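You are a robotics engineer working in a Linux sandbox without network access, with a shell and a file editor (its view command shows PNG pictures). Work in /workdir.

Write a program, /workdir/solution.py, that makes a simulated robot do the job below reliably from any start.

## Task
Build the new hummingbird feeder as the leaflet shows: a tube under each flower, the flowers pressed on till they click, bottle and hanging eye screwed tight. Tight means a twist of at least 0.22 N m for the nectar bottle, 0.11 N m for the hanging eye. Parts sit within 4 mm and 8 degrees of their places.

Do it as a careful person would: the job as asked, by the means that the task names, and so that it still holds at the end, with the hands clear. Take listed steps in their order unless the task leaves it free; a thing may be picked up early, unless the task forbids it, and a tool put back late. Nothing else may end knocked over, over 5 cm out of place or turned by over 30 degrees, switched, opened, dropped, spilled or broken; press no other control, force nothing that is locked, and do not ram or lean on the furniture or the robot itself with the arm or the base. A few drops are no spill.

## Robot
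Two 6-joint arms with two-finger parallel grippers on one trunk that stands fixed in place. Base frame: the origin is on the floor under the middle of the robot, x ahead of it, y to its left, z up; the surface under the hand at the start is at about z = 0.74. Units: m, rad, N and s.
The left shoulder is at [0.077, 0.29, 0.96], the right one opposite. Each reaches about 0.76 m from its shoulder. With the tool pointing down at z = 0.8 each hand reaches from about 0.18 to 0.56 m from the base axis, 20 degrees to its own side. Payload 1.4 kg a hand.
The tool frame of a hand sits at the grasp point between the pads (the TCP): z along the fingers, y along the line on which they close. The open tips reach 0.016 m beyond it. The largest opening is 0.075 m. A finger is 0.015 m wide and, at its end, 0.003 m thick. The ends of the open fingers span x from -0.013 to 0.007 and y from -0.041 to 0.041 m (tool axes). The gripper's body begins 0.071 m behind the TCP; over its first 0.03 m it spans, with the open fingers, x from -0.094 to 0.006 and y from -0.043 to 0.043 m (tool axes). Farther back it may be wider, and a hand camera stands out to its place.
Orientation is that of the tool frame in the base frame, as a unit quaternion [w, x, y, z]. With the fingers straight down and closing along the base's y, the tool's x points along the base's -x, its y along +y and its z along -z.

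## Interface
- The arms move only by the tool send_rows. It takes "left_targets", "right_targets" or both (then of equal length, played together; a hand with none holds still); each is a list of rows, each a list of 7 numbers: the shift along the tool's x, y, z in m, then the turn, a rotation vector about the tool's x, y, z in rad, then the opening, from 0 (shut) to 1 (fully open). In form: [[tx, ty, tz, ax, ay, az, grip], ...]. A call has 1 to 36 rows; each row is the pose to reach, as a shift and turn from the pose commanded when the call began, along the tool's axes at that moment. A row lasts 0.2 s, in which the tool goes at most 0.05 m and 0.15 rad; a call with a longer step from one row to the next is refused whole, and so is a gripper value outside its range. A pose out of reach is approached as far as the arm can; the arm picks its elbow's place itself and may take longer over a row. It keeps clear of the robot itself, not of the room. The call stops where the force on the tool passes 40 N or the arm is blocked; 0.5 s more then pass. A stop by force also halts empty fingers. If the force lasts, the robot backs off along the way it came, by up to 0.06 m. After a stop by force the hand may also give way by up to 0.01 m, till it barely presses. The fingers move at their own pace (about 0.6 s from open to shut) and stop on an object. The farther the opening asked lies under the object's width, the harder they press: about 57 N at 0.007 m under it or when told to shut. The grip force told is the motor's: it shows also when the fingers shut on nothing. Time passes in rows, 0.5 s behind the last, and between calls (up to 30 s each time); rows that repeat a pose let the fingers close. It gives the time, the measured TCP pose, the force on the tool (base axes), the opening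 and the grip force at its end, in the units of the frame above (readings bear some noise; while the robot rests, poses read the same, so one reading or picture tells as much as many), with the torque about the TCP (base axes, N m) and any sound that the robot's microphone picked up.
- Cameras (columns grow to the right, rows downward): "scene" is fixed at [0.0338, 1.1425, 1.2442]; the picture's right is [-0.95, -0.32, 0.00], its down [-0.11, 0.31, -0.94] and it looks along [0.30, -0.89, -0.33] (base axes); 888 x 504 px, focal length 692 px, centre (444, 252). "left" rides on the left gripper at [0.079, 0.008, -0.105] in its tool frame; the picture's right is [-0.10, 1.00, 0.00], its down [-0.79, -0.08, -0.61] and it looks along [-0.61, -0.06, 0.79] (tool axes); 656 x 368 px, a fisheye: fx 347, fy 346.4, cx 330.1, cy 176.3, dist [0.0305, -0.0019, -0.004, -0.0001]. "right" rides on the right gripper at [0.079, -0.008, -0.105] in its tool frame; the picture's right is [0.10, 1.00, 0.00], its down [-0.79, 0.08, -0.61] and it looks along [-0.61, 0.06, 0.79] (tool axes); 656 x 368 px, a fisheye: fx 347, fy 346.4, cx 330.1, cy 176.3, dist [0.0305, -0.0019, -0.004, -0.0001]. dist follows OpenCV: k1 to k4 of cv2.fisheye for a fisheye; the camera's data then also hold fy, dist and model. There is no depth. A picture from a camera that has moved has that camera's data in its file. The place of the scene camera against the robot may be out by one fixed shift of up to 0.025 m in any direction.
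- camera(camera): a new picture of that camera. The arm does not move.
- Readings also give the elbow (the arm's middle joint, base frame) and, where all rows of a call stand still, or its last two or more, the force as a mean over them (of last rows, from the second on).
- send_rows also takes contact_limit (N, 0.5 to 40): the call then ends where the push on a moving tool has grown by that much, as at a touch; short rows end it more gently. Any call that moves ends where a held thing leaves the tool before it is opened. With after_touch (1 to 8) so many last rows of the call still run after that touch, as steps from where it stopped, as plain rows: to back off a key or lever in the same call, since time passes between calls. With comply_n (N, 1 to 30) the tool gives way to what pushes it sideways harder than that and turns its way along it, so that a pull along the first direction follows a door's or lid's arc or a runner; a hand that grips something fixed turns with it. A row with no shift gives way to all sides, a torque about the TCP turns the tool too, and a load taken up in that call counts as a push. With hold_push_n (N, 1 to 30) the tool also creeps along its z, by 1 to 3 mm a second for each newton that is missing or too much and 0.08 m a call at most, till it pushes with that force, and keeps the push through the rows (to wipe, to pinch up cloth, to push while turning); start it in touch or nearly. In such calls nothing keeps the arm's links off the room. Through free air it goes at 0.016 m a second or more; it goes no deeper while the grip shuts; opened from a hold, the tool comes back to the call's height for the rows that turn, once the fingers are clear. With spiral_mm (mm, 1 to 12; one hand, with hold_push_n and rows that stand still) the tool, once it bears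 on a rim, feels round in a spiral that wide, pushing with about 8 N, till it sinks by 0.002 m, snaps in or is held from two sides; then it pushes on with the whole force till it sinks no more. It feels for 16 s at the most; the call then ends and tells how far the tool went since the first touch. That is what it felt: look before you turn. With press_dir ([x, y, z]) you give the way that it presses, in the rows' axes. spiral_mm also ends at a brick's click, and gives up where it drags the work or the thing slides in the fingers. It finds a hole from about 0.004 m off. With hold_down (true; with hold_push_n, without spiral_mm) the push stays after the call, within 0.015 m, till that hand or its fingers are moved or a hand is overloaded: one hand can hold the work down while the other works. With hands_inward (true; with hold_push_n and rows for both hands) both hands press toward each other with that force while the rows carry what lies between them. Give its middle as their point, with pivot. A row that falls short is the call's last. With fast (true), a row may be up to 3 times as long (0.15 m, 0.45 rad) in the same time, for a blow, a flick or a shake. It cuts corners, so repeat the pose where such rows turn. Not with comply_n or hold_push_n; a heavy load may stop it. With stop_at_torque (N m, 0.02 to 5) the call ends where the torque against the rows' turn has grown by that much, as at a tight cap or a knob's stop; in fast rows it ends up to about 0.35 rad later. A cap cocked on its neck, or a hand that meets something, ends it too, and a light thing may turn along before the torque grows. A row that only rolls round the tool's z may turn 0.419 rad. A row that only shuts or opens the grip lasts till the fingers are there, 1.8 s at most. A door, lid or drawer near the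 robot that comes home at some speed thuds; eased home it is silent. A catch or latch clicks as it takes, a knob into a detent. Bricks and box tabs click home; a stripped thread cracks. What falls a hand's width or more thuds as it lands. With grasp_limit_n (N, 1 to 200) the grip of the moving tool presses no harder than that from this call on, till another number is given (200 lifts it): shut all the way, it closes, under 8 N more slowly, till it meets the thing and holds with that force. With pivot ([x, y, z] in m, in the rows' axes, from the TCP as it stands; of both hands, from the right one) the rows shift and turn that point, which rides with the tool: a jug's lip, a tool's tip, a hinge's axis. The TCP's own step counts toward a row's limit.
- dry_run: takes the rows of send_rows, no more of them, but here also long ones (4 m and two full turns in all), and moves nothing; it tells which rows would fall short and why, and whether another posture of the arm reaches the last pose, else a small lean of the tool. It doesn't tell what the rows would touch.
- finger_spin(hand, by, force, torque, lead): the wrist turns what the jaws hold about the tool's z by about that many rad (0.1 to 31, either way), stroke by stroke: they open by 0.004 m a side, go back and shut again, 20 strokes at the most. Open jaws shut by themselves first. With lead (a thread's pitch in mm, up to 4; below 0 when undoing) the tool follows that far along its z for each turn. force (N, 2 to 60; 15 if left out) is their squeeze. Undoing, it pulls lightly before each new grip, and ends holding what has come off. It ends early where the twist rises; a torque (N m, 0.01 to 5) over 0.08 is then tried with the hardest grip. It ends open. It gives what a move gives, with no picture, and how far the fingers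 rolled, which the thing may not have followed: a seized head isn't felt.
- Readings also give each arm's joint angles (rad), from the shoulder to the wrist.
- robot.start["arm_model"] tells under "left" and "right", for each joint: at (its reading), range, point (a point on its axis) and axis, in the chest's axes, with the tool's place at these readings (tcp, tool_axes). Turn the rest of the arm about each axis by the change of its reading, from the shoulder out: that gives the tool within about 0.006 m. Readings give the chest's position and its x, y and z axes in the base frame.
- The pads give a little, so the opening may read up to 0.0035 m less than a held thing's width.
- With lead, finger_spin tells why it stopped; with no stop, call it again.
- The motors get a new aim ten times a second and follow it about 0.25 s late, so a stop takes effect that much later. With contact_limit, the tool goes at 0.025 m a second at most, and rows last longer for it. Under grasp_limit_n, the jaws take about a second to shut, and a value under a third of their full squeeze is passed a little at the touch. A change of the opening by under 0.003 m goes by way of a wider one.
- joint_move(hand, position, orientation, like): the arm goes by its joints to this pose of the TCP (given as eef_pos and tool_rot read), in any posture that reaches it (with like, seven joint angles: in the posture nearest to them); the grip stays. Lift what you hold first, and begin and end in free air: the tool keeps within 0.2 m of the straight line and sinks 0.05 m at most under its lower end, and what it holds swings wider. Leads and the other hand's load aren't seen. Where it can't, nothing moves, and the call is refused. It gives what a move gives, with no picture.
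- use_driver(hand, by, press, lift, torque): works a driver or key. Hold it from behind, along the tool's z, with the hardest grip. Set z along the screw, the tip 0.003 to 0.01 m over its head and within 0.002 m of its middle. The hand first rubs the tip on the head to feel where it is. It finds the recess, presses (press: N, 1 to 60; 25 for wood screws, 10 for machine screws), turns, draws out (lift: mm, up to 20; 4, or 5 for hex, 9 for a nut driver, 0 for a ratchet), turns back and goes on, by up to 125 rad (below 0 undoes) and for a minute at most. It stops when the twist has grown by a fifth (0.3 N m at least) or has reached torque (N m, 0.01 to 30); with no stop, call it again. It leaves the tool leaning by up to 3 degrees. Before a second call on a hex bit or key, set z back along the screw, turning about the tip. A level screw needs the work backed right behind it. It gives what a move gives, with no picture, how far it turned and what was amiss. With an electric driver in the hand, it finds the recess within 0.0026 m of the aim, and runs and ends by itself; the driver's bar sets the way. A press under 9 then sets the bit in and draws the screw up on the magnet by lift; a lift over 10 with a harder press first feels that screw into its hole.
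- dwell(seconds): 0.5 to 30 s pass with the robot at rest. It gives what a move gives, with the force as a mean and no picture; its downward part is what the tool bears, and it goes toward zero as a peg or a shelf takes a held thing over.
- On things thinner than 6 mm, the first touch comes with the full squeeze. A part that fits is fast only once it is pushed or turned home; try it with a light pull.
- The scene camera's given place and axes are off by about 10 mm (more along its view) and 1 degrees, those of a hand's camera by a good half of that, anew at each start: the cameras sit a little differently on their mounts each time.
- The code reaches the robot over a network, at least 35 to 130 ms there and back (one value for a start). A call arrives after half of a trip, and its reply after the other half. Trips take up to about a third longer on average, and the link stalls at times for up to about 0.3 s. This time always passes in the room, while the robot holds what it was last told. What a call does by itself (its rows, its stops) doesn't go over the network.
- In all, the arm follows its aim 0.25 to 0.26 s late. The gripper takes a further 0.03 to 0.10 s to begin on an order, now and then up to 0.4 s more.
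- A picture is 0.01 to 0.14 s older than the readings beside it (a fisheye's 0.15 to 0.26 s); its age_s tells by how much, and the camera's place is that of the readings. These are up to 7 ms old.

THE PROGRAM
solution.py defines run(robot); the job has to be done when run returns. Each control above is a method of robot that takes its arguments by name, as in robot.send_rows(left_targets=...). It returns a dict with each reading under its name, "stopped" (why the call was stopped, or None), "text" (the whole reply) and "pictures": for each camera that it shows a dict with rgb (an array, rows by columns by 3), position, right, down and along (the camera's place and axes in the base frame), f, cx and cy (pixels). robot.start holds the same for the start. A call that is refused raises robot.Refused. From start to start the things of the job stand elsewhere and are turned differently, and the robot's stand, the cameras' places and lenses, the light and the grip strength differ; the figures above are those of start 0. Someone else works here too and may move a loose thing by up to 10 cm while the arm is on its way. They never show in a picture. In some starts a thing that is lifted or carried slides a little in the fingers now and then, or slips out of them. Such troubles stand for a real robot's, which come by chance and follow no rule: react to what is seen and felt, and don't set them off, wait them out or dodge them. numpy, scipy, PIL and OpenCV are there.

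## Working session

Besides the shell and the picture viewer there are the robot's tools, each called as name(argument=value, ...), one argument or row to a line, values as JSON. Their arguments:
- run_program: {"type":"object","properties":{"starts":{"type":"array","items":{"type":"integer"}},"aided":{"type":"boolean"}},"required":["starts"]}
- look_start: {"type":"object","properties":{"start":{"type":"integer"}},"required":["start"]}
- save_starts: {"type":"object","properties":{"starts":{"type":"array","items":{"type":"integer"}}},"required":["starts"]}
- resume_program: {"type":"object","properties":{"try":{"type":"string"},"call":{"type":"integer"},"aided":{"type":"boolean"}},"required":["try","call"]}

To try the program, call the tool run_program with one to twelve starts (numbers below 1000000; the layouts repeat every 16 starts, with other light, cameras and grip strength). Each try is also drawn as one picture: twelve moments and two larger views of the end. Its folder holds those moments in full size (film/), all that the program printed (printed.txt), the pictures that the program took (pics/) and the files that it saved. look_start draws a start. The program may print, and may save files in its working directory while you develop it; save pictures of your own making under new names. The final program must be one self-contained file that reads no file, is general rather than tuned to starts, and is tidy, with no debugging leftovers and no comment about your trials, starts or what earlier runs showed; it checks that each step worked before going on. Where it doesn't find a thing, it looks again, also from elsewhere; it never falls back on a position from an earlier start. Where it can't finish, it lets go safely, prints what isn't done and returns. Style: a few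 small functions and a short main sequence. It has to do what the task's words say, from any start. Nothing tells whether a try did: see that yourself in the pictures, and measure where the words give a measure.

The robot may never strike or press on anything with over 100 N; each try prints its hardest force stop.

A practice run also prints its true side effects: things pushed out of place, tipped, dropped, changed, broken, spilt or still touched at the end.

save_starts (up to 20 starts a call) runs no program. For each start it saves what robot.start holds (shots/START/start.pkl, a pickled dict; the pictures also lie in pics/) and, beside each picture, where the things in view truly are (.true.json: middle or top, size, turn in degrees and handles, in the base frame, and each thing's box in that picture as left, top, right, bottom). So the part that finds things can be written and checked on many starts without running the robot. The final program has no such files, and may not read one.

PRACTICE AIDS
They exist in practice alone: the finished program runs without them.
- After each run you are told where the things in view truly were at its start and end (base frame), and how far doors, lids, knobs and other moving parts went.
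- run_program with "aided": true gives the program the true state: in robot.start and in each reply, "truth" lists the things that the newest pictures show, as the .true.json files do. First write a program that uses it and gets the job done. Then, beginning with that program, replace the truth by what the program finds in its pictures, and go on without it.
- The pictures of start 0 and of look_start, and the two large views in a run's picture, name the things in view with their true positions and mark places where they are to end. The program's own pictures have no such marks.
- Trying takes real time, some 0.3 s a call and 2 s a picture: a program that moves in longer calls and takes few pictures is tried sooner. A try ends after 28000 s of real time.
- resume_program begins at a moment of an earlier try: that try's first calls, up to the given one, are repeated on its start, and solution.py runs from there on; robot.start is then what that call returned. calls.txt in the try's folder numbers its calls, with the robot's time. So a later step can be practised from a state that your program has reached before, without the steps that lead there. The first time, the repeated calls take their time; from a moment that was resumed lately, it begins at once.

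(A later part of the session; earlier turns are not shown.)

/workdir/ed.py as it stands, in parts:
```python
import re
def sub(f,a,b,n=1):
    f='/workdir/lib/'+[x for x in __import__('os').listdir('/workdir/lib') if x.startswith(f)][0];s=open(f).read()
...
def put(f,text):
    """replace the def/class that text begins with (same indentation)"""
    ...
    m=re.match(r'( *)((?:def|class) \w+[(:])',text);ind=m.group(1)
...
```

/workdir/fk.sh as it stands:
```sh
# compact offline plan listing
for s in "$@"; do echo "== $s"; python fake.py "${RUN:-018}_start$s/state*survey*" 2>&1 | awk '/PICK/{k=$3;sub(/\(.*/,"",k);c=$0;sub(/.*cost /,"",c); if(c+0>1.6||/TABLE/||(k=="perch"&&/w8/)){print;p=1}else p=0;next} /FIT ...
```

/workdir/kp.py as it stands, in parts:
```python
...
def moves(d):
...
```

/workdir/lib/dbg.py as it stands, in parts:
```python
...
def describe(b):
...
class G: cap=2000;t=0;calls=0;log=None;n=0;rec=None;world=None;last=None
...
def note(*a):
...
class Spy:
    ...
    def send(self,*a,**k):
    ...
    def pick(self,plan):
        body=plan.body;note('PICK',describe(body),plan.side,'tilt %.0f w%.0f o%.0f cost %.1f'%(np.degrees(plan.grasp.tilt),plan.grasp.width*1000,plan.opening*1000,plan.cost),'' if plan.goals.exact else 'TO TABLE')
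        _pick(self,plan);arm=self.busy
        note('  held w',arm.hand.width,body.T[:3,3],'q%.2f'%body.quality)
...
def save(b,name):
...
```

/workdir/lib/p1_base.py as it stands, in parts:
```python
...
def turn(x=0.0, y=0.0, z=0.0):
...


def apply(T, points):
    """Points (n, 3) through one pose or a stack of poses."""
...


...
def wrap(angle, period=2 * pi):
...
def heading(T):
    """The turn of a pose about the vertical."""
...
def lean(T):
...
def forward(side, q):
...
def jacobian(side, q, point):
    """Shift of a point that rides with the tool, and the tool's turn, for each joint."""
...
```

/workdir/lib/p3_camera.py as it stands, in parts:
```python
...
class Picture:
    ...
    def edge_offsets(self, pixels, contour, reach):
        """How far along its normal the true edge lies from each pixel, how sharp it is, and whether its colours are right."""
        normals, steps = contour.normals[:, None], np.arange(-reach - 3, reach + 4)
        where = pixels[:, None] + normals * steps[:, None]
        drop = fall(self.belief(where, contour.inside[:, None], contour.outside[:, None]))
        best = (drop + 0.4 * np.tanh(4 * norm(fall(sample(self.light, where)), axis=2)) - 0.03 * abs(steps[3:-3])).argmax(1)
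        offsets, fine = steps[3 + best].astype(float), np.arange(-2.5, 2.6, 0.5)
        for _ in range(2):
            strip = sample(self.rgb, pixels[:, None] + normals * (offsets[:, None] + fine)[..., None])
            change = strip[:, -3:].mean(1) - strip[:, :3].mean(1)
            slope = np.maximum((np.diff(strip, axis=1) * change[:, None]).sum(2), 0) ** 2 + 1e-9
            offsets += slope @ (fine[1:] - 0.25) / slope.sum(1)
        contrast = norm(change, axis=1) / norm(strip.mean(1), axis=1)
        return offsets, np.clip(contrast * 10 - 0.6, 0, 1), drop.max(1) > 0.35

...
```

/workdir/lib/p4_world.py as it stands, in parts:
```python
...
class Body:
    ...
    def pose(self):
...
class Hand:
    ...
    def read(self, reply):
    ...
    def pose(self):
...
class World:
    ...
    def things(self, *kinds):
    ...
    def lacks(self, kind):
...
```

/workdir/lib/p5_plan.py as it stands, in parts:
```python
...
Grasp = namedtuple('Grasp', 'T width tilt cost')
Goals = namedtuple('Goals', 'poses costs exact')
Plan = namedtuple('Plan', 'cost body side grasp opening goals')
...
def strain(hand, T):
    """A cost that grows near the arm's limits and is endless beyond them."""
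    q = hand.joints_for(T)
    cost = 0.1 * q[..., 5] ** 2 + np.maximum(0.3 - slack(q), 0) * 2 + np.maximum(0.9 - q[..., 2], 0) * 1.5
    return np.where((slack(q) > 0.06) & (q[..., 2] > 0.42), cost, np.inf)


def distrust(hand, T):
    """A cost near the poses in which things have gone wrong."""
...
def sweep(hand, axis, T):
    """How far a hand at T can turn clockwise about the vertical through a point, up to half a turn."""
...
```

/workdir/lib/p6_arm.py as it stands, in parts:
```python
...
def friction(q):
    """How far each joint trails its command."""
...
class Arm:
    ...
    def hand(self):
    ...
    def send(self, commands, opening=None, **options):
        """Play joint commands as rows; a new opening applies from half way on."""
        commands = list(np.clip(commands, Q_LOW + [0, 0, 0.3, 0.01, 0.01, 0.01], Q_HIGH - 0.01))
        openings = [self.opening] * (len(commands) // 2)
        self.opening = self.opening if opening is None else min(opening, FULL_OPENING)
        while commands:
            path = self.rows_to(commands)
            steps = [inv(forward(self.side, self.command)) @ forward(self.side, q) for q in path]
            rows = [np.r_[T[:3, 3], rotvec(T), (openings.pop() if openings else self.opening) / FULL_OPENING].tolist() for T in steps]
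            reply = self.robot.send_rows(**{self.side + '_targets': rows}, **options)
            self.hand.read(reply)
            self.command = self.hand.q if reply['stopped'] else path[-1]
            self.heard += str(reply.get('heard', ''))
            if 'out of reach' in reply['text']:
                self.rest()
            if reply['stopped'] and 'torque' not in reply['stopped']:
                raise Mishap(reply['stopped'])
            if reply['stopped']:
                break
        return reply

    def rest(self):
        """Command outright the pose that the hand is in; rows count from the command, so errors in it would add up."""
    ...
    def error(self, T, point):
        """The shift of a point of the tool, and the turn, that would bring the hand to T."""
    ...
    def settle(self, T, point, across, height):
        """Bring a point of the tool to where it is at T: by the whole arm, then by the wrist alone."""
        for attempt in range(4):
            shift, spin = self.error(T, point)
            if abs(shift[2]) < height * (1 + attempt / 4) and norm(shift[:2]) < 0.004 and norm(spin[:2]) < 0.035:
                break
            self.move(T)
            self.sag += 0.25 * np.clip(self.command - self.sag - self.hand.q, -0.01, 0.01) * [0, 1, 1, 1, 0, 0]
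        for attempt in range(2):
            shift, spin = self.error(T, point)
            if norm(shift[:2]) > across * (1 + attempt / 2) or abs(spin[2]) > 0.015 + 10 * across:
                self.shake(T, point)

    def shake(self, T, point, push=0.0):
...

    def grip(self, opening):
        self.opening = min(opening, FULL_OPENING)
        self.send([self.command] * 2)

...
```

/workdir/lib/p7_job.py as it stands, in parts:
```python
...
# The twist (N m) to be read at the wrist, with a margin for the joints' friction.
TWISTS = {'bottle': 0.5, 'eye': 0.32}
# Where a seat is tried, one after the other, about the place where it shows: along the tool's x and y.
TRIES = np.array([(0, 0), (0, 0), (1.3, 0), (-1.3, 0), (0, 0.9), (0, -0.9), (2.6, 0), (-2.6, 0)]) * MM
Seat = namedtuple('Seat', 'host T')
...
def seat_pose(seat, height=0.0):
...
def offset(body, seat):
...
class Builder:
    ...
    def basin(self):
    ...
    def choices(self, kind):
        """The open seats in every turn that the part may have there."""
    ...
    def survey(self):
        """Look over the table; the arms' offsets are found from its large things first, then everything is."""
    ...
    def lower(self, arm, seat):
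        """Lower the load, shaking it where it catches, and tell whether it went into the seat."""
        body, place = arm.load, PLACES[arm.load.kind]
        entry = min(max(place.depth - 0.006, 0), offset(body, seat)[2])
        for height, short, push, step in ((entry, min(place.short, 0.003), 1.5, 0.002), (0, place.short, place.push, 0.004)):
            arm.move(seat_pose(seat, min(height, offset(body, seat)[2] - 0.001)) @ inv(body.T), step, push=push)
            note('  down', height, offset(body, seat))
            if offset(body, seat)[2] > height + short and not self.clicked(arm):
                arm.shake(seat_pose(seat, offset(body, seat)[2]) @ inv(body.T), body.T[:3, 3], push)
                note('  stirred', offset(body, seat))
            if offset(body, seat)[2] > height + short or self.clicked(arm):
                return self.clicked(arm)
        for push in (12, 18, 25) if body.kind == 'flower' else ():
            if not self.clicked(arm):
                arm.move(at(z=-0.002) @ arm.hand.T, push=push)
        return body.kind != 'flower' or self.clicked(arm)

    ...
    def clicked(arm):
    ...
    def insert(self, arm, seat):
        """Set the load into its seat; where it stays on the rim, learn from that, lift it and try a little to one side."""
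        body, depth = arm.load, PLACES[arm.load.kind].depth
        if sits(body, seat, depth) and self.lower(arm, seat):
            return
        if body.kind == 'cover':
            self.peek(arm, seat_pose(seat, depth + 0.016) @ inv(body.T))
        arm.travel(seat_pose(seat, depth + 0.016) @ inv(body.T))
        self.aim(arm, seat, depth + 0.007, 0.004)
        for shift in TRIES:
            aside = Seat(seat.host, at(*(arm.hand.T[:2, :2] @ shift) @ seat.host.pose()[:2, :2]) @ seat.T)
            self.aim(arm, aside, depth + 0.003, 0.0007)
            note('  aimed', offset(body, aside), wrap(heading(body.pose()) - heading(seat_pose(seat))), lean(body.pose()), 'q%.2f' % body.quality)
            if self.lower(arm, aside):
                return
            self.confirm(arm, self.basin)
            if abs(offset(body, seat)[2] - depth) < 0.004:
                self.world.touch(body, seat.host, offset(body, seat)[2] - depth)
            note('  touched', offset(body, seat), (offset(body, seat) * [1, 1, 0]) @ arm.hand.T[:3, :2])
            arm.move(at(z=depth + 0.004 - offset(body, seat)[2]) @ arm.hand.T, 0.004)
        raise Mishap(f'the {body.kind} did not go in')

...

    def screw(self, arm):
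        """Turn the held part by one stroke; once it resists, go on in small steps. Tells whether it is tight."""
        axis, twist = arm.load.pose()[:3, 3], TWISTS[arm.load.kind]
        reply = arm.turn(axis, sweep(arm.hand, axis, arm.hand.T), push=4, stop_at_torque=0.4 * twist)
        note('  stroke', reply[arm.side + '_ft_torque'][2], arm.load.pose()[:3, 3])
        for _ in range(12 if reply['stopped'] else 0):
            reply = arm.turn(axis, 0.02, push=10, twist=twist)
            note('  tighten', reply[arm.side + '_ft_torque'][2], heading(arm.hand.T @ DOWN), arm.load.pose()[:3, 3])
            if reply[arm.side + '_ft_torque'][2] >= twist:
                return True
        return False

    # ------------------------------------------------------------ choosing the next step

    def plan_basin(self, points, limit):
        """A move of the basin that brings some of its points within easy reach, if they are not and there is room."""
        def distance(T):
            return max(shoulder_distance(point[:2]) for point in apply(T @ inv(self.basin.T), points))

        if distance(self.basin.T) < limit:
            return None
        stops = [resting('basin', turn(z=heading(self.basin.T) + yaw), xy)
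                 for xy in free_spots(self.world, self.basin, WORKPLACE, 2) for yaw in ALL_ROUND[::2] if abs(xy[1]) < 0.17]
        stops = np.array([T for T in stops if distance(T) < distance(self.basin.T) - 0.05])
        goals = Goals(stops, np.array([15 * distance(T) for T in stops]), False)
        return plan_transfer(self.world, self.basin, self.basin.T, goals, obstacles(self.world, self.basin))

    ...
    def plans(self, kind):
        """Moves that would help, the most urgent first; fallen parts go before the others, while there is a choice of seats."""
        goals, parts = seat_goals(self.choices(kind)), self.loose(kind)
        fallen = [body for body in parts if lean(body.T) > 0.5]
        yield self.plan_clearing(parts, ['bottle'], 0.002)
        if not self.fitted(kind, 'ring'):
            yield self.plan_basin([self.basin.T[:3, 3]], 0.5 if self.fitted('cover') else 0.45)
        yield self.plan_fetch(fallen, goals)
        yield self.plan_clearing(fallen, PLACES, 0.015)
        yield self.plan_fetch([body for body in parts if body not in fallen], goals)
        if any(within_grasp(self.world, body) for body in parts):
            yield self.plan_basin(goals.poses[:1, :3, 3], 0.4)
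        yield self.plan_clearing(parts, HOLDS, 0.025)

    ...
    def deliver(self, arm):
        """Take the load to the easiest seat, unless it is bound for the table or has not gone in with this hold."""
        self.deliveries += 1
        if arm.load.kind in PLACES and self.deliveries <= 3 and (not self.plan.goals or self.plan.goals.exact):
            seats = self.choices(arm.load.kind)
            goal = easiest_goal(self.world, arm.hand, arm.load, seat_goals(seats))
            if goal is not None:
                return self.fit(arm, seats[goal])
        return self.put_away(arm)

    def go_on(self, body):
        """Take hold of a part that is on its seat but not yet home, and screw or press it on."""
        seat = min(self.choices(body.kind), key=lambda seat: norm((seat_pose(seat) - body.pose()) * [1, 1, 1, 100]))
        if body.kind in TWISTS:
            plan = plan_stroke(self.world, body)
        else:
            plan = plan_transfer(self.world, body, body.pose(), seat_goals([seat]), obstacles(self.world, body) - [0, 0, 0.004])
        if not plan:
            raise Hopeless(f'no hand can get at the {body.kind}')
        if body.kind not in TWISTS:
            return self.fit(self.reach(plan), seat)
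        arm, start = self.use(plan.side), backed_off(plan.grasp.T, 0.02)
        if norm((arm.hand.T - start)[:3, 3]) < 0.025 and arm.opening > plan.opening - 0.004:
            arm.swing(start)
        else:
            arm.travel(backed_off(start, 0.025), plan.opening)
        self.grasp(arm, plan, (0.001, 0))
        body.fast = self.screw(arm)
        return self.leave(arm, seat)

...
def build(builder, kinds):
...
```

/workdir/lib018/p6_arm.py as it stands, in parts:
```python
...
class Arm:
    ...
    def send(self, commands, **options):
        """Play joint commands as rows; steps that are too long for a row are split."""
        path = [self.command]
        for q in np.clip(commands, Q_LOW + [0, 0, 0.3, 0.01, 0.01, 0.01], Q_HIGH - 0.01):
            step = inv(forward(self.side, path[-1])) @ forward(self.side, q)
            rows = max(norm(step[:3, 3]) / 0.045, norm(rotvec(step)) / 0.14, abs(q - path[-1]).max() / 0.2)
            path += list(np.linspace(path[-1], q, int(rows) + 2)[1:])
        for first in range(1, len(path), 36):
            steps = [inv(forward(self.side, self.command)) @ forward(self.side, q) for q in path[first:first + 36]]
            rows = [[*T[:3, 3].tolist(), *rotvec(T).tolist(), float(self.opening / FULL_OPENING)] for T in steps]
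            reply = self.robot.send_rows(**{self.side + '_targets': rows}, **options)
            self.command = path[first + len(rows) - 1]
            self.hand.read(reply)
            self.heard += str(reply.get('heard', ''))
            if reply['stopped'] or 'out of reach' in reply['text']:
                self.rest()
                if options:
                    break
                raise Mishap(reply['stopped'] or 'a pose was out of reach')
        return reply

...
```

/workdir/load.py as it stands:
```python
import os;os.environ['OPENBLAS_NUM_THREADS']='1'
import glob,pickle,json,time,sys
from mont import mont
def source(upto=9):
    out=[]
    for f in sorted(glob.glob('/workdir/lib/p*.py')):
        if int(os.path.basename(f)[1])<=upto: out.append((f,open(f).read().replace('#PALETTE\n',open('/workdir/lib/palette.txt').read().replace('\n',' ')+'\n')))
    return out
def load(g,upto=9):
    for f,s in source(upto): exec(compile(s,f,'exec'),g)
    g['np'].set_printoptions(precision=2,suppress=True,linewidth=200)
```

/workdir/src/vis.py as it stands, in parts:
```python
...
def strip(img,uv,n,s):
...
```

```bash
cd /workdir && cat > mo.py <<'E'
# mo.py RUN start a b
from load import *
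load(globals(),1)
d=f'runs/{sys.argv[1]}_start{sys.argv[2]}';a,b=map(int,sys.argv[3:5]);f=open(d+'/moves.pkl','rb')
while 1:
    try: m=pickle.load(f)
    except: break
    if a<=m[0]<=b:
        print(m[0],m[1][0],m[6],len(m[7]),(forward(m[1],m[3])[:3,3]*1000).round(),'lag',((m[2]-m[3])*1000).round().astype(int),'q',m[3],'F',m[4][:3].round())
        if len(sys.argv)>5 and m[0]==int(sys.argv[5]): print(m[7])
E
python mo.py 021 36 47 59 57; python mo.py 021 36 409 414 413; python mo.py 021 36 700 712; RUN=021 python mv.py 3 1 -- 36:56 36:388 36:412 36:423 45:313 33:55
```

```text
48 l follow 19 [ 385. -210.  869.] lag [  5  10 -44  11  -5  -3] q [-1.01  1.08  0.71  0.75 -0.03 -0.07] F [-1.  0. -1.]
51 l follow 13 [ 477. -153.  855.] lag [ -1 -47  40 -23   2   0] q [-0.82  1.16  0.6   0.77  0.06  0.09] F [ 6. -6. -0.]
54 l follow 5 [ 477. -153.  849.] lag [ -5   7 -57   4  -1   2] q [-0.82  1.21  0.53  0.81  0.04  0.06] F [-3.  3. -1.]
55 l follow 5 [ 479. -156.  855.] lag [ -4  24 -71  27  -2  -2] q [-0.82  1.19  0.54  0.8   0.04  0.07] F [-8.  9. -2.]
58 l grip 2 [ 482. -160.  848.] lag [  0 -31   2  -1  -1   0] q [-0.83  1.21  0.55  0.76  0.03  0.07] F [ 6. -8.  0.]
59 l follow 12 [ 465. -143.  886.] lag [ -1   8 -26   3  -6  -1] q [-0.83  1.01  0.77  0.74  0.03  0.07] F [-5.  6. -2.]
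409 l follow 4 [719. 112. 809.] lag [ 1  5 -1 17  1  1] q [-0.28  1.31  0.63  0.31 -0.01 -0.02] F [ 0. -0.  0.]
410 l shake 10 [712. 114. 804.] lag [ 1  9 -9  3 -4  1] q [-0.28  1.31  0.63  0.34 -0.01 -0.02] F [-4.  2.  0.]
412 l follow 4 [708. 116. 780.] lag [  1   8 -75  28   3   2] q [-0.28  1.35  0.64  0.33 -0.   -0.02] F [-26.   7.   3.]
414 l follow 12 [693. 120. 818.] lag [  0  21 -37  19   0   1] q [-0.28  1.18  0.81  0.33 -0.   -0.02] F [ 6. -2.  1.]
700 r follow 21 [ 718. -442.  800.] lag [  2  -7  -5 -13   3   1] q [-0.24  1.23  0.84  0.17 -0.1  -0.04] F [ 1. -0. -0.]
703 r follow 6 [ 730. -446.  781.] lag [  2   0 -20   9  -3  -3] q [-0.24  1.34  0.7   0.18 -0.1  -0.05] F [-4.  2.  0.]
705 r follow 5 [ 739. -446.  764.] lag [  2   2 -22  11  -1  -2] q [-0.23  1.46  0.53  0.23 -0.1  -0.05] F [ 3. -0. -1.]
707 r shake 10 [ 748. -447.  781.] lag [ 2  4 11  1 -7 -2] q [-0.23  1.46  0.5   0.22 -0.1  -0.04] F [-2. -0.  1.]
708 r shake 10 [ 734. -445.  760.] lag [  3   0 -15   0  -3  -4] q [-0.23  1.46  0.52  0.27 -0.11 -0.04] F [-3.  1.  1.]
709 r follow 12 [ 723. -443.  796.] lag [ 1 -9 -3 -4 -2  0] q [-0.24  1.29  0.72  0.25 -0.11 -0.04] F [ 1. -0. -1.]
710 r follow 8 [ 720. -442.  801.] lag [ -1 -13   7 -11  -1   2] q [-0.23  1.24  0.82  0.17 -0.11 -0.06] F [-2.  0. -0.]
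```

View /workdir/v/m.png

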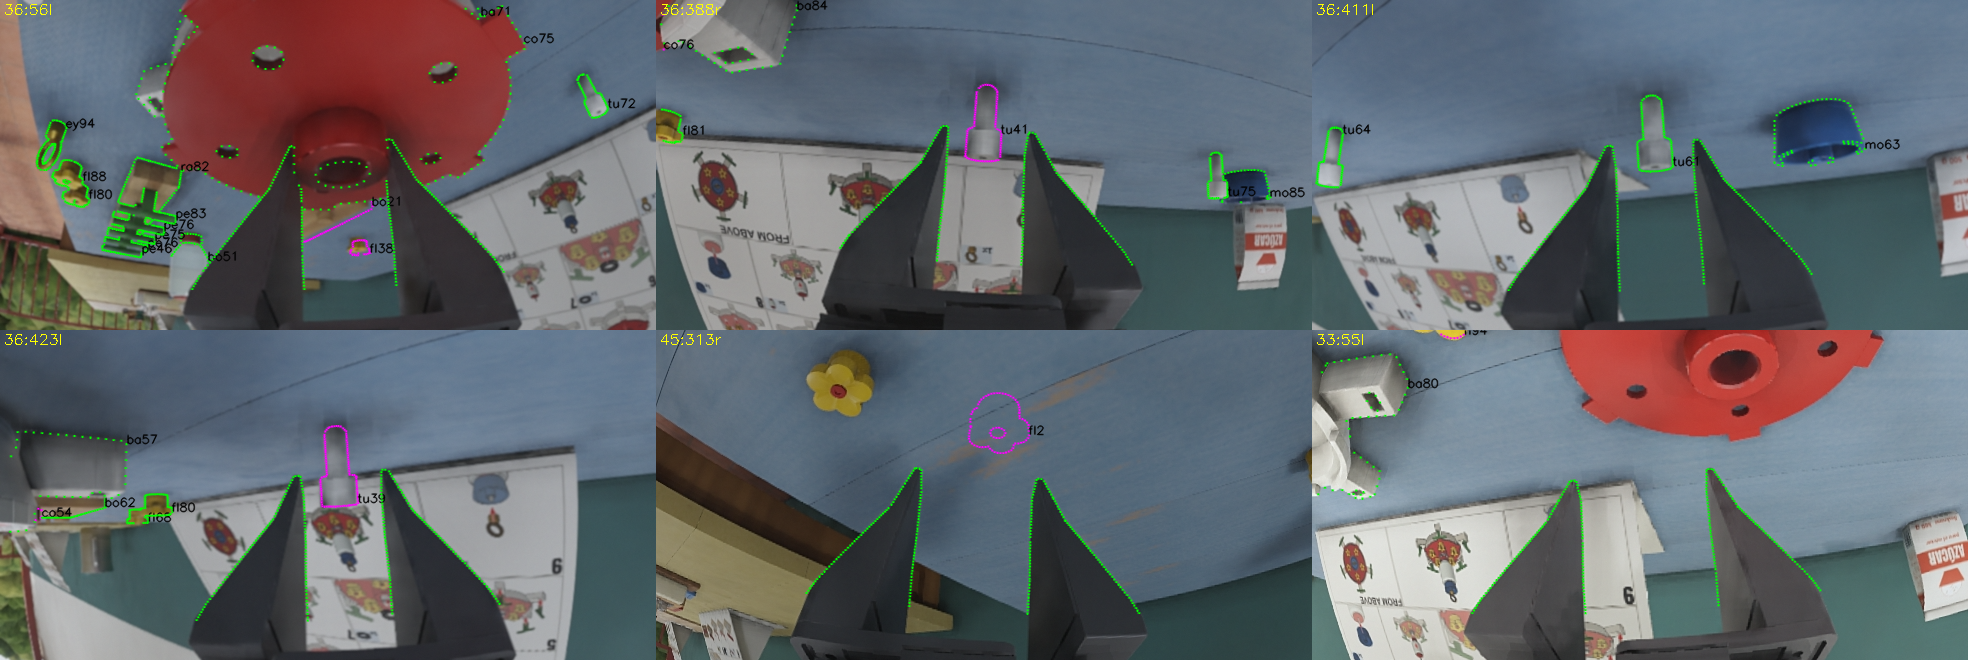

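```bash
cd /workdir && cat > e.py <<'E'
from load import *
load(globals(),1)
K=np.array([80,80,80,40,10,10])
d='runs/021_start36';f=open(d+'/moves.pkl','rb');p=None
while 1:
    try: m=pickle.load(f)
    except: break
    q=m[3]
    if q[2]<.8:
        J=jacobian(m[1],q,forward(m[1],q)[:3,3]);tau=-m[4]@J/K
        print(m[0],m[1][0],m[6],len(m[7]),'q3 %.2f'%q[2],'dq',((q-p[3])*1000).round()[1:4],'lag',((m[2]-q)*1000).round()[1:4],'fromF',(tau*1000).round()[1:4],'F %.0f'%norm(m[4][:3]))
    p=m
E
python e.py; sed -n '48,60p' runs/021_start36/calls.txt
```

```text
48 l follow 19 q3 0.71 dq [ 197. -681.  466.] lag [ 10. -44.  11.] fromF [-9. -6. -6.] F 1
51 l follow 13 q3 0.60 dq [  89. -113.   23.] lag [-47.  40. -23.] fromF [10. 21. 45.] F 8
54 l follow 5 q3 0.53 dq [ 41. -66.  40.] lag [  7. -57.   4.] fromF [-13. -16. -30.] F 5
55 l follow 5 q3 0.54 dq [-14.  12. -17.] lag [ 24. -71.  27.] fromF [-27. -37. -71.] F 12
58 l grip 2 q3 0.55 dq [ 14.   7. -39.] lag [-31.   2.  -1.] fromF [14. 26. 55.] F 10
59 l follow 12 q3 0.77 dq [-192.  218.  -17.] lag [  8. -26.   3.] fromF [-20. -28. -45.] F 8
385 r follow 6 q3 0.77 dq [ 92. -93. -16.] lag [  2. -12.   5.] fromF [-9. -7. -7.] F 1
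387 r follow 5 q3 0.69 dq [ 78. -86.  13.] lag [ 0. -8. -2.] fromF [1. 0. 0.] F 0
389 r follow 11 q3 0.63 dq [-41. -63. 109.] lag [ -7. -10.   3.] fromF [16. 24. 43.] F 9
390 r follow 22 q3 0.72 dq [-373.   95.  889.] lag [-19.  12.  -8.] fromF [11. 18. 32.] F 6
393 r follow 19 q3 0.76 dq [-20.  38.   9.] lag [ -1. -12.  -5.] fromF [-7. -7. -8.] F 2
402 l follow 6 q3 0.73 dq [ 102. -103.  -32.] lag [-14.  11.  13.] fromF [-1.  2.  6.] F 2
403 l follow 4 q3 0.77 dq [-15.  39.  15.] lag [ -1. -25.   3.] fromF [-8. -5. -4.] F 1
404 l follow 4 q3 0.74 dq [  0. -25.  -6.] lag [ 0. -2.  9.] fromF [ 4.  7. 12.] F 3
406 l follow 6 q3 0.64 dq [ 107. -103.   16.] lag [ -9. -15.   5.] fromF [ 4. 16. 33.] F 9
407 l follow 4 q3 0.63 dq [-32. -15.  -4.] lag [21. -2. 11.] fromF [ -8. -21. -42.] F 10
408 l follow 6 q3 0.64 dq [ 9. 12. 10.] lag [ 14. -12.   3.] fromF [  1. -12. -31.] F 8
409 l follow 4 q3 0.63 dq [ 11. -13. -14.] lag [ 5. -1. 17.] fromF [2. 1. 2.] F 0
410 l shake 10 q3 0.63 dq [-3.  9. 28.] lag [ 9. -9.  3.] fromF [ -8. -13. -22.] F 5
412 l follow 4 q3 0.64 dq [ 38.   2. -13.] lag [  8. -75.  28.] fromF [ -38.  -67. -124.] F 28
428 r follow 22 q3 0.75 dq [  915. -1183.   300.] lag [ 13. -10.   8.] fromF [-13. -22. -38.] F 7
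431 r follow 18 q3 0.76 dq [20. 18. 26.] lag [-11. -15.  -7.] fromF [ -6. -11. -21.] F 4
703 r follow 6 q3 0.70 dq [ 111. -135.    7.] lag [ -0. -20.   9.] fromF [ -8. -11. -17.] F 4
705 r follow 5 q3 0.53 dq [ 119. -175.   53.] lag [  2. -22.  11.] fromF [-0.  4.  9.] F 3
707 r shake 10 q3 0.50 dq [ -2. -34.  -8.] lag [ 4. 11.  1.] fromF [ 8.  3. -1.] F 2
708 r shake 10 q3 0.52 dq [ 4. 26. 46.] lag [  0. -15.  -0.] fromF [  1.  -4. -11.] F 4
709 r follow 12 q3 0.72 dq [-169.  194.  -16.] lag [-9. -3. -4.] fromF [-5. -1.  2.] F 2
713 r follow 6 q3 0.71 dq [  99. -117.    7.] lag [  5. -24.   9.] fromF [ 5.  8. 12.] F 3
715 r follow 5 q3 0.56 dq [ 102. -141.   27.] lag [ 25. -61.  36.] fromF [-11. -14. -23.] F 6
717 r follow 4 q3 0.51 dq [ 20. -53.  30.] lag [ 15. -20.  10.] fromF [-4. -2. -1.] F 1
718 r follow 4 q3 0.49 dq [ 12. -24.   9.] lag [5. 3. 3.] fromF [-8. -5. -4.] F 1
719 r follow 4 q3 0.52 dq [ -2.  34. -13.] lag [  7. -28.  15.] fromF [  6.  -1. -11.] F 3
720 r follow 4 q3 0.47 dq [ 19. -55.  27.] lag [-11.  25.  -9.] fromF [ -7.  -7. -11.] F 2
721 r shake 10 q3 0.47 dq [-3.  3. 23.] lag [-8. 22. -7.] fromF [-10. -14. -27.] F 7
722 r grip 2 q3 0.43 dq [ -1. -33.  15.] lag [ -7.  55. -22.] fromF [ -1.  -8. -21.] F 7
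723 r grip 2 q3 0.43 dq [ 1. -3.  2.] lag [ -8.  58. -24.] fromF [ 2. -2. -8.] F 3
724 r follow 8 q3 0.67 dq [-147.  238.  -79.] lag [-7. -8.  1.] fromF [-17. -17. -22.] F 4
878 r follow 31 q3 0.77 dq [  557. -1033.   361.] lag [-6.  3. -5.] fromF [ -7. -10. -16.] F 3
882 r follow 4 q3 0.77 dq [17. -3. -5.] lag [-7.  5. -7.] fromF [-12. -20. -36.] F 6
883 r shake 10 q3 0.76 dq [ 0. -5.  3.] lag [-7. 10. -7.] fromF [-4. -1.  2.] F 1
884 r shake 10 q3 0.76 dq [-0. -4.  8.] lag [-7. 14. -9.] fromF [-13. -18. -29.] F 5
886 r follow 4 q3 0.78 dq [  0.  26. -16.] lag [ -4. -19.   4.] fromF [16. 16. 19.] F 4
887 r follow 4 q3 0.77 dq [  0. -11.   5.] lag [ -3. -11.   0.] fromF [12. 19. 32.] F 5
888 r shake 10 q3 0.75 dq [ -1. -25.  -4.] lag [-3. 15. -5.] fromF [-17. -23. -37.] F 6
889 r shake 10 q3 0.75 dq [ 0. -0. 20.] lag [-3. 15.  2.] fromF [-1. -2. -4.] F 1
891 r follow 4 q3 0.77 dq [  1.  21. -13.] lag [ -0. -14.   2.] fromF [-9. -7. -5.] F 2
892 r shake 10 q3 0.76 dq [ -1.  -8. -10.] lag [ 0. -6.  4.] fromF [-18. -27. -45.] F 8
893 r shake 10 q3 0.76 dq [-1.  4. 10.] lag [  2. -10.   2.] fromF [-21. -28. -44.] F 7
894 r follow 9 q3 0.78 dq [  3.  20. -16.] lag [ 15.  -4. -11.] fromF [ 12.   1. -14.] F 4
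895 r shake 10 q3 0.77 dq [ -0. -14.  -0.] lag [16. 11. -8.] fromF [ 6.  2. -3.] F 1
897 r follow 4 q3 0.78 dq [-2. 11.  7.] lag [ -3. -26.   3.] fromF [ 6. 12. 22.] F 4
899 r follow 4 q3 0.76 dq [ -0. -16.  11.] lag [-7.  1. -5.] fromF [ 9. 16. 28.] F 5
901 r shake 10 q3 0.76 dq [-0. -1. -2.] lag [-7.  2. -2.] fromF [ 2. -0. -3.] F 1
48 89.2 s send_rows
49 90.0 s joint_move
50 90.1 s camera
51 93.4 s send_rows
52 94.3 s joint_move
53 94.3 s camera
54 96.3 s send_rows
55 97.9 s send_rows
56 98.0 s camera
57 100.0 s send_rows
58 101.0 s send_rows
59 104.0 s send_rows
60 111.7 s send_rows
```

```bash
cd /workdir && python - <<'E'
from ed import *
sub('p6','''            if 'out of reach' in reply['text']:
''','''            if reply['stopped'] or 'out of reach' in reply['text']:
''')
put('p6','''
    def shake(self, T, point, level=0.0):
        """Shake the wrist free of its friction, so that a point of the tool comes to rest over where it is at T, or level with it too."""
        q, (shift, spin) = self.hand.q, self.error(T, point)
        J = jacobian(self.side, q + self.hand.error[:6], apply(self.hand.T, [point])[0] - self.hand.shift)
        weights = np.array([1, 1, level, 0, 0, 0.1])
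        change = np.clip(np.linalg.pinv(J[:, 3:] * weights[:, None]) @ (np.r_[shift, spin] * weights), -0.05, 0.05)
        middle = np.r_[self.command[:3], (q + self.sag)[3:] + change - 0.002]
        self.send([*(middle + SHAKE * friction(q)), middle])
''')
sub('p6','self.shake(T, point)\n','self.shake(T, point, 0.6 * across / height)\n')
sub('p5','''+ np.maximum(0.9 - q[..., 2], 0) * 1.5
''','''+ np.interp(q[..., 2], (0.42, 0.7, 0.9), (3, 0.3, 0))
''')
put('p5','''
def awkwardness(hand, T, depth=0):
    """The cost of working at a pose; it grows with the tool's tilt, most where a part must be seen to go into a seat that deep."""
    tilt = np.arctan2(-T[..., 2, 0], -T[..., 2, 2])
    view = (tilt - 0.15) ** 2 + 6 * bool(depth) * np.maximum(abs(tilt) - 0.65, 0)
    low, high = strain(hand, T), strain(hand, at(z=depth + 0.005 if depth else 0.02) @ T)
    return (np.maximum(low, high) if depth else low + np.minimum(0.2 * high, 1)) + view + distrust(hand, T)
''')
sub('p5',"'poses costs exact'","'poses costs depth'")
sub('p5','goals.exact','goals.depth',0)
sub('p5',', False)',', 0)',0)
sub('p7','goals.exact','goals.depth',0)
sub('p7','for T in stops]), False)','for T in stops]), 0)')
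put('p7','''
def seat_goals(kind, seats):
    return Goals(np.array([seat_pose(seat) for seat in seats]), 0, PLACES[kind].depth)
''')
sub('p7','seat_goals(self.choices(kind))','seat_goals(kind, self.choices(kind))')
sub('p7','arm.load, seat_goals(seats)','arm.load, seat_goals(arm.load.kind, seats)')
sub('p7','seat_goals([seat])','seat_goals(body.kind, [seat])')
sub('dbg','goals.exact','goals.depth')
sub('p3',"contrast = norm(change, axis=1) / norm(strip.mean(1), axis=1)","contrast = (norm(change, axis=1) + 1.5 * change.std(1)) / norm(strip.mean(1), axis=1)")
sub('p7','''# Where a seat is tried, one after the other, about the place where it shows: along the tool's x and y.
''','''# By how much a held part shows too far along the tool's x.
SIGHT_ERRORS = {'cover': 0.0007, 'flower': 0.001, 'perch': -0.0007}
# Where a seat is tried, one after the other, about the place where it shows: along the tool's x and y.
''')
sub('p7',"for shift in TRIES:","for shift in TRIES + [SIGHT_ERRORS.get(body.kind, 0), 0]:")
sub('p7','''            if offset(body, seat)[2] > height + short and not self.clicked(arm):
                arm.shake(seat_pose(seat, offset(body, seat)[2]) @ inv(body.T), body.T[:3, 3], push)
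                note('  stirred', offset(body, seat))
''','''            if offset(body, seat)[2] > height + short and not self.clicked(arm):
                note('  spiral', arm.feel_round()['text'][-300:])
                note('  stirred', offset(body, seat))
''')
sub('p6','''    def grip(self, opening):''','''    def feel_round(self):
        """Let a load that bears on a rim feel round for the hole."""
        reply = self.send([self.command] * 3, hold_push_n=3, spiral_mm=3, press_dir=(-self.hand.T[2, :3]).tolist())
        self.rest()
        return reply

    def grip(self, opening):''')
sub('p7',"'eye': 0.32}","'eye': 0.37}")
put('p7','''
    def screw(self, arm):
        """Turn the held part by one stroke; once it resists, go on in small steps. Tells whether it is tight."""
        axis, twist, readings = arm.load.pose()[:3, 3], TWISTS[arm.load.kind], [0]
        reply = arm.turn(axis, sweep(arm.hand, axis, arm.hand.T), push=4, stop_at_torque=0.4 * twist)
        note('  stroke', reply[arm.side + '_ft_torque'][2], arm.load.pose()[:3, 3])
        for _ in range(12 if reply['stopped'] else 0):
            readings.append(arm.turn(axis, 0.02, push=10, twist=twist)[arm.side + '_ft_torque'][2])
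            note('  tighten', readings[-1], heading(arm.hand.T @ DOWN), arm.load.pose()[:3, 3])
            if np.mean(readings[-2:]) >= twist:
                return True
        return False
''')
E
cat > solution.py <<'E'
import sys;sys.path.insert(0,'/workdir')
from load import *
load(globals());exec(open('/workdir/lib/dbg.py').read())
G.cap=480
@guarded
def run(robot):
    b=Builder(robot);b.survey();note('SURVEY',os.getcwd(),{k:len(b.world.things(k)) for k in KINDS if b.world.lacks(k)},*[describe(x) for x in b.world.things() if x.credit<2 or lean(x.pose())>.2 or x.kind=='basin']);save(b,'survey')
    x=b.basin.T[:2,3];near=lambda *p:norm(x-p)<.02
    build(b,['perch','cover','tube'] if near(.405,-.075) else ['cover','tube','flower'] if near(.439,-.072) and len(b.world.things('board')) and abs(wrap(heading(b.world.things('board')[0].T),pi))>.3 else ['ring','bottle','moat','eye']);save(b,'end')
E
sh fk.sh 36 42
```

```text
== 36
80 t2 PICK tube(654 -44 756 l0 h-1 c2) right tilt 42 w14 o33 cost 2.1 
87 t2 FIT [536.4 -124.9] right tilt 42 r502 q3 1.86 q5 0.2 q6 0.2
95 t2 PICK tube(715 123 756 l0 h-0 c2) left tilt 56 w14 o33 cost 3.8 
102 t4 FIT [495.9 -82.3] left tilt 56 r573 q3 1.87 q5 -0.0 q6 -0.0
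167 t5 PICK flower(757 -448 749 l0 h85 c2) right tilt 52 w30 o49 cost 8.4 TO TABLE
173 t6 SET [445.0 -255.0] lean 0 right tilt 52 r370 q3 2.65 q5 0.0 q6 0.1
343 t8 PICK moat(769 204 753 l0 h1 c2) left tilt 52 w52 o70 cost 2.9 
350 t8 FIT [486.9 -131.5] left tilt 52 r600 q3 1.43 q5 0.1 q6 0.1
472 t9 END missing {}
== 42
329 t4 PICK moat(766 160 753 l0 h-6 c2) left tilt 56 w52 o70 cost 6.2 TO TABLE
336 t6 SET [450.0 55.0] lean 0 left tilt 56 r442 q3 2.39 q5 -0.1 q6 -0.0
470 t7 END missing {}
```

run_program(
  starts=[32,45,42,34],
  aided=true,
)

```text
start 32: the program ran to its end; ended at 805 s after 481 calls; force stops 1, the hardest at 40 N; side effects: hf flower4 is still touched; picture: runs/022_start32/film.png
truly, at the start (base frame, m): feeder basin middle [0.439, -0.072, 0.773], turned 168.0 degrees; feeder cover middle [0.691, 0.164, 0.751], turned 6.0 degrees; feed tube middle [0.37, 0.402, 0.756], turned 128.0 degrees; feeder perch middle [0.36, -0.263, 0.765], turned -90.0 degrees; feed tube middle [0.281, 0.132, 0.756], turned 107.0 degrees; feeder perch middle [0.36, -0.309, 0.765], turned -90.0 degrees; feed tube middle [0.269, 0.03, 0.756], turned 160.0 degrees; feeder perch middle [0.36, -0.355, 0.765], turned -90.0 degrees; feed tube middle [0.335, 0.379, 0.756], turned -86.0 degrees; feeder perch middle [0.36, -0.401, 0.765], turned -90.0 degrees; feed tube middle [0.314, 0.22, 0.756], turned 134.0 degrees; feeder perch middle [0.36, -0.447, 0.765], turned -90.0 degrees; seal ring middle [0.461, 0.369, 0.743], turned 110.0 degrees; ant moat middle [0.664, 0.349, 0.753], turned -36.0 degrees; feeder flower middle [0.423, -0.361, 0.75], turned -154.0 degrees; feeder flower middle [0.425, -0.425, 0.75], turned -89.0 degrees
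truly, at the end (base frame, m): feeder basin middle [0.439, -0.072, 0.773], turned 168.0 degrees; feeder cover middle [0.426, -0.433, 0.779], turned -121.0 degrees; feed tube middle [0.457, -0.458, 0.754], turned -55.0 degrees; feeder perch middle [0.359, -0.263, 0.765], turned -90.0 degrees; feed tube middle [0.403, -0.384, 0.777], turned 25.0 degrees; feeder perch middle [0.358, -0.309, 0.765], turned -90.0 degrees; feed tube middle [0.373, -0.432, 0.789], turned -13.0 degrees; feeder perch middle [0.359, -0.356, 0.765], turned -90.0 degrees; feed tube middle [0.454, -0.399, 0.756], turned 70.0 degrees; feeder perch middle [0.358, -0.399, 0.765], turned -90.0 degrees; feed tube middle [0.406, -0.479, 0.773], turned 119.0 degrees; feeder perch middle [0.36, -0.445, 0.765], turned -90.0 degrees; seal ring middle [0.461, 0.369, 0.743], turned 110.0 degrees; ant moat middle [0.664, 0.349, 0.753], turned -36.0 degrees; feeder flower middle [0.41, -0.384, 0.793], turned 167.0 degrees; feeder flower middle [0.461, -0.399, 0.769], turned -112.0 degrees

start 45: the program ran to its end; ended at 1017 s after 481 calls; force stops 0; side effects: hf tube4 is still touched; picture: runs/022_start45/film.png
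truly, at the start (base frame, m): feeder basin middle [0.405, -0.075, 0.773], turned -89.0 degrees; feeder cover middle [0.535, 0.175, 0.751], turned -89.0 degrees; feed tube middle [0.456, 0.297, 0.756], turned -166.0 degrees; feeder perch middle [0.308, -0.278, 0.765], turned -89.0 degrees; feed tube middle [0.331, 0.339, 0.756], turned 46.0 degrees; feeder perch middle [0.309, -0.324, 0.765], turned -89.0 degrees; feed tube middle [0.563, 0.325, 0.756], turned 87.0 degrees; feeder perch middle [0.309, -0.371, 0.765], turned -90.0 degrees; feed tube middle [0.422, 0.23, 0.756], turned 54.0 degrees; feeder perch middle [0.311, -0.416, 0.765], turned -89.0 degrees; feed tube middle [0.249, 0.106, 0.756], turned -28.0 degrees; feeder perch middle [0.312, -0.462, 0.765], turned -89.0 degrees; seal ring middle [0.261, 0.375, 0.743], turned -33.0 degrees; ant moat middle [0.372, 0.399, 0.753], turned 111.0 degrees; feeder flower middle [0.246, -0.02, 0.75], turned 115.0 degrees; feeder flower middle [0.567, -0.239, 0.75], turned 96.0 degrees
truly, at the end (base frame, m): feeder basin middle [0.405, -0.075, 0.773], turned -89.0 degrees; feeder cover middle [0.399, -0.078, 0.779], turned -161.0 degrees; feed tube middle [0.456, 0.297, 0.756], turned -166.0 degrees; feeder perch middle [0.501, -0.074, 0.767], turned -179.0 degrees; feed tube middle [0.331, 0.339, 0.756], turned 46.0 degrees; feeder perch middle [0.43, -0.173, 0.767], turned -71.0 degrees; feed tube middle [0.563, 0.325, 0.756], turned 87.0 degrees; feeder perch middle [0.312, -0.015, 0.767], turned -36.0 degrees; feed tube middle [0.422, 0.23, 0.756], turned 54.0 degrees; feeder perch middle [0.428, 0.024, 0.767], turned 73.0 degrees; feed tube middle [0.249, 0.106, 0.756], turned -28.0 degrees; feeder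 perch middle [0.314, -0.137, 0.767], turned 37.0 degrees; seal ring middle [0.261, 0.375, 0.743], turned -33.0 degrees; ant moat middle [0.372, 0.399, 0.753], turned 111.0 degrees; feeder flower middle [0.246, -0.02, 0.75], turned 115.0 degrees; feeder flower middle [0.567, -0.239, 0.75], turned 96.0 degrees

start 42: the program ran to its end; ended at 410 s after 213 calls; force stops 0; side effects: none; picture: runs/022_start42/film.png
truly, at the start (base frame, m): feeder basin middle [0.483, -0.15, 0.773], turned -91.0 degrees; feeder cover middle [0.595, 0.084, 0.751], turned -84.0 degrees; feed tube middle [0.435, 0.0, 0.756], turned 150.0 degrees; feeder perch middle [0.36, -0.313, 0.765], turned -87.0 degrees; feed tube middle [0.45, 0.146, 0.756], turned 67.0 degrees; feeder perch middle [0.363, -0.359, 0.765], turned -87.0 degrees; feed tube middle [0.325, -0.088, 0.756], turned 60.0 degrees; feeder perch middle [0.365, -0.405, 0.765], turned -87.0 degrees; feed tube middle [0.655, -0.123, 0.756], turned 14.0 degrees; feeder perch middle [0.367, -0.451, 0.765], turned -87.0 degrees; feed tube middle [0.638, 0.28, 0.756], turned 87.0 degrees; feeder perch middle [0.369, -0.497, 0.765], turned -87.0 degrees; seal ring middle [0.693, 0.355, 0.743], turned 40.0 degrees; ant moat middle [0.766, 0.159, 0.753], turned -43.0 degrees; feeder flower middle [0.297, -0.322, 0.75], turned -16.0 degrees; feeder flower middle [0.627, -0.209, 0.75], turned 167.0 degrees
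truly, at the end (base frame, m): feeder basin middle [0.483, -0.15, 0.773], turned -91.0 degrees; feeder cover middle [0.595, 0.084, 0.751], turned -84.0 degrees; feed tube middle [0.435, 0.0, 0.756], turned 150.0 degrees; feeder perch middle [0.36, -0.313, 0.765], turned -87.0 degrees; feed tube middle [0.45, 0.146, 0.756], turned 67.0 degrees; feeder perch middle [0.363, -0.359, 0.765], turned -87.0 degrees; feed tube middle [0.325, -0.088, 0.756], turned 60.0 degrees; feeder perch middle [0.365, -0.405, 0.765], turned -87.0 degrees; feed tube middle [0.655, -0.123, 0.756], turned 14.0 degrees; feeder perch middle [0.367, -0.451, 0.765], turned -87.0 degrees; feed tube middle [0.638, 0.28, 0.756], turned 87.0 degrees; feeder perch middle [0.369, -0.497, 0.765], turned -87.0 degrees; seal ring middle [0.475, -0.149, 0.748], turned -36.0 degrees; ant moat middle [0.766, 0.159, 0.753], turned -43.0 degrees; feeder flower middle [0.297, -0.322, 0.75], turned -16.0 degrees; feeder flower middle [0.627, -0.209, 0.75], turned 167.0 degrees

start 34: the program ran to its end; ended at 399 s after 209 calls; force stops 0; side effects: none; picture: runs/022_start34/film.png
truly, at the start (base frame, m): feeder basin middle [0.508, -0.016, 0.773], turned -87.0 degrees; feeder cover middle [0.63, 0.326, 0.751], turned 88.0 degrees; feed tube middle [0.467, 0.138, 0.756], turned 117.0 degrees; feeder perch middle [0.343, -0.26, 0.765], turned -87.0 degrees; feed tube middle [0.524, 0.14, 0.756], turned -116.0 degrees; feeder perch middle [0.345, -0.306, 0.765], turned -87.0 degrees; feed tube middle [0.368, -0.07, 0.756], turned -170.0 degrees; feeder perch middle [0.348, -0.352, 0.765], turned -87.0 degrees; feed tube middle [0.3, -0.033, 0.756], turned -166.0 degrees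; feeder perch middle [0.35, -0.398, 0.765], turned -87.0 degrees; feed tube middle [0.399, 0.243, 0.756], turned -82.0 degrees; feeder perch middle [0.352, -0.444, 0.765], turned -87.0 degrees; seal ring middle [0.307, 0.136, 0.743], turned 172.0 degrees; ant moat middle [0.465, 0.413, 0.753], turned -136.0 degrees; feeder flower middle [0.283, -0.348, 0.75], turned -21.0 degrees; feeder flower middle [0.465, -0.298, 0.75], turned 52.0 degrees
truly, at the end (base frame, m): feeder basin middle [0.508, -0.016, 0.773], turned -87.0 degrees; feeder cover middle [0.63, 0.326, 0.751], turned 88.0 degrees; feed tube middle [0.467, 0.138, 0.756], turned 117.0 degrees; feeder perch middle [0.343, -0.26, 0.765], turned -87.0 degrees; feed tube middle [0.524, 0.14, 0.756], turned -116.0 degrees; feeder perch middle [0.345, -0.306, 0.765], turned -87.0 degrees; feed tube middle [0.368, -0.07, 0.756], turned -170.0 degrees; feeder perch middle [0.348, -0.352, 0.765], turned -87.0 degrees; feed tube middle [0.3, -0.033, 0.756], turned -166.0 degrees; feeder perch middle [0.35, -0.398, 0.765], turned -87.0 degrees; feed tube middle [0.399, 0.243, 0.756], turned -82.0 degrees; feeder perch middle [0.352, -0.444, 0.765], turned -87.0 degrees; seal ring middle [0.5, -0.017, 0.748], turned 148.0 degrees; ant moat middle [0.465, 0.413, 0.753], turned -136.0 degrees; feeder flower middle [0.283, -0.348, 0.75], turned -21.0 degrees; feeder flower middle [0.465, -0.298, 0.75], turned 52.0 degrees
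```

```bash
cd /workdir; cat > rep.sh <<'E'
for d in runs/$1_start*; do echo == ${d##*start}; grep -E "MISHAP|HOPE|END|Error|SURVEY|cpu|heard.*(crack|thud|pop)" $d/log.txt | cut -c1-130; done; python tab.py $1 cover tube flower perch ring bottle moat eye | grep -v '^  [0-9]* $'
E
sh rep.sh 022; grep -h -B1 -A1 spiral runs/022_start32/log.txt | head -40
```

```text
== 32
30 t53 SURVEY /workdir/runs/022_start32 {} basin(440 -65 773 l0 h42 c2) tube(561 -549 743 l84 h101 c2)
201 t331 MISHAP the tube does not show where it was
299 t490 MISHAP stopped in row 3 (right hand): it sank and bears again, or is held from two sides; the commanded pose is now the m
309 t507 MISHAP the basin does not show where it was
327 t541 MISHAP the basin does not show where it was
347 t585   reply send_rows  {'heard': 'pop'}
360 t605 MISHAP the flower does not show where it was
373 t633 MISHAP the flower does not show where it was
412 t697 MISHAP stopped in row 4 (right hand): the force on the tool passed its limit at 40 N (the readings are from after the sto
RuntimeError: call cap
481 t805 cpu 43
== 34
31 t53 SURVEY /workdir/runs/022_start34 {} basin(501 -16 773 l0 h3 c2) bottle(608 -94 766 l90 h84 c2)
58 t92 MISHAP the ring does not show where it was
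207 t395 HOPELESS ring no ring is to be seen
209 t399 END missing {'cover': 1, 'tube': 5, 'flower': 5, 'perch': 5, 'ring': 1, 'bottle': 1, 'moat': 1, 'eye': 1}
209 t399 cpu 15
== 42
31 t55 SURVEY /workdir/runs/022_start42 {} basin(476 -150 773 l0 h-1 c2)
63 t105 MISHAP the ring does not show where it was
211 t406 HOPELESS ring no ring is to be seen
213 t410 END missing {'cover': 1, 'tube': 5, 'flower': 5, 'perch': 5, 'ring': 1, 'bottle': 1, 'moat': 1, 'eye': 1}
213 t410 cpu 15
== 45
30 t55 SURVEY /workdir/runs/022_start45 {} basin(399 -76 773 l0 h0 c2) bottle(351 -360 806 l38 h-149 c2)
115 t222 MISHAP stopped in row 3 (right hand): it sank and bears again, or is held from two sides; the commanded pose is now the m
242 t469 MISHAP stopped in row 3 (right hand): it sank and bears again, or is held from two sides; the commanded pose is now the m
312 t653 MISHAP stopped in row 3 (right hand): it sank and bears again, or is held from two sides; the commanded pose is now the m
390 t882 MISHAP the perch did not go in
RuntimeError: call cap
481 t1017 cpu 26
cover
  32 l42/1.5:d+
  45 l14/0.2:d+
tube
  32 l7/0.0:dsd+ r7/0.0:d+ l21/0.3:d+ l28/0.5:d+ r42/5.0:! r7/0.0:d+
  45 l7/0.0:
flower
  32 r7/0.0:d+ r7/0.1:d!!!! r7/0.2:! r14/0.4:d!+ddd
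perch
  45 r7W/0.1:dsd+ r14W/0.2:dsd!d+ r7W/0.3:dsd+ r7W/0.4:d+ r14/1.0:dsdsdsd!dsdsdsdsdsd!dsdsdsdsdsdsdsds! r35W/1.3:d+
ring
  34 r21/0.5:d!
  42 l42/1.6:d!
bottle
  45 r35/0.8:
moat
eye
89 t163   reply send_rows  {'the left tool went since the first touch': [0.0001, 0.0001, -0.0001]}
90 t164   spiral , 1.59, -1.445]
right_elbow: [0.0931, -0.3201, 1.2223]
```

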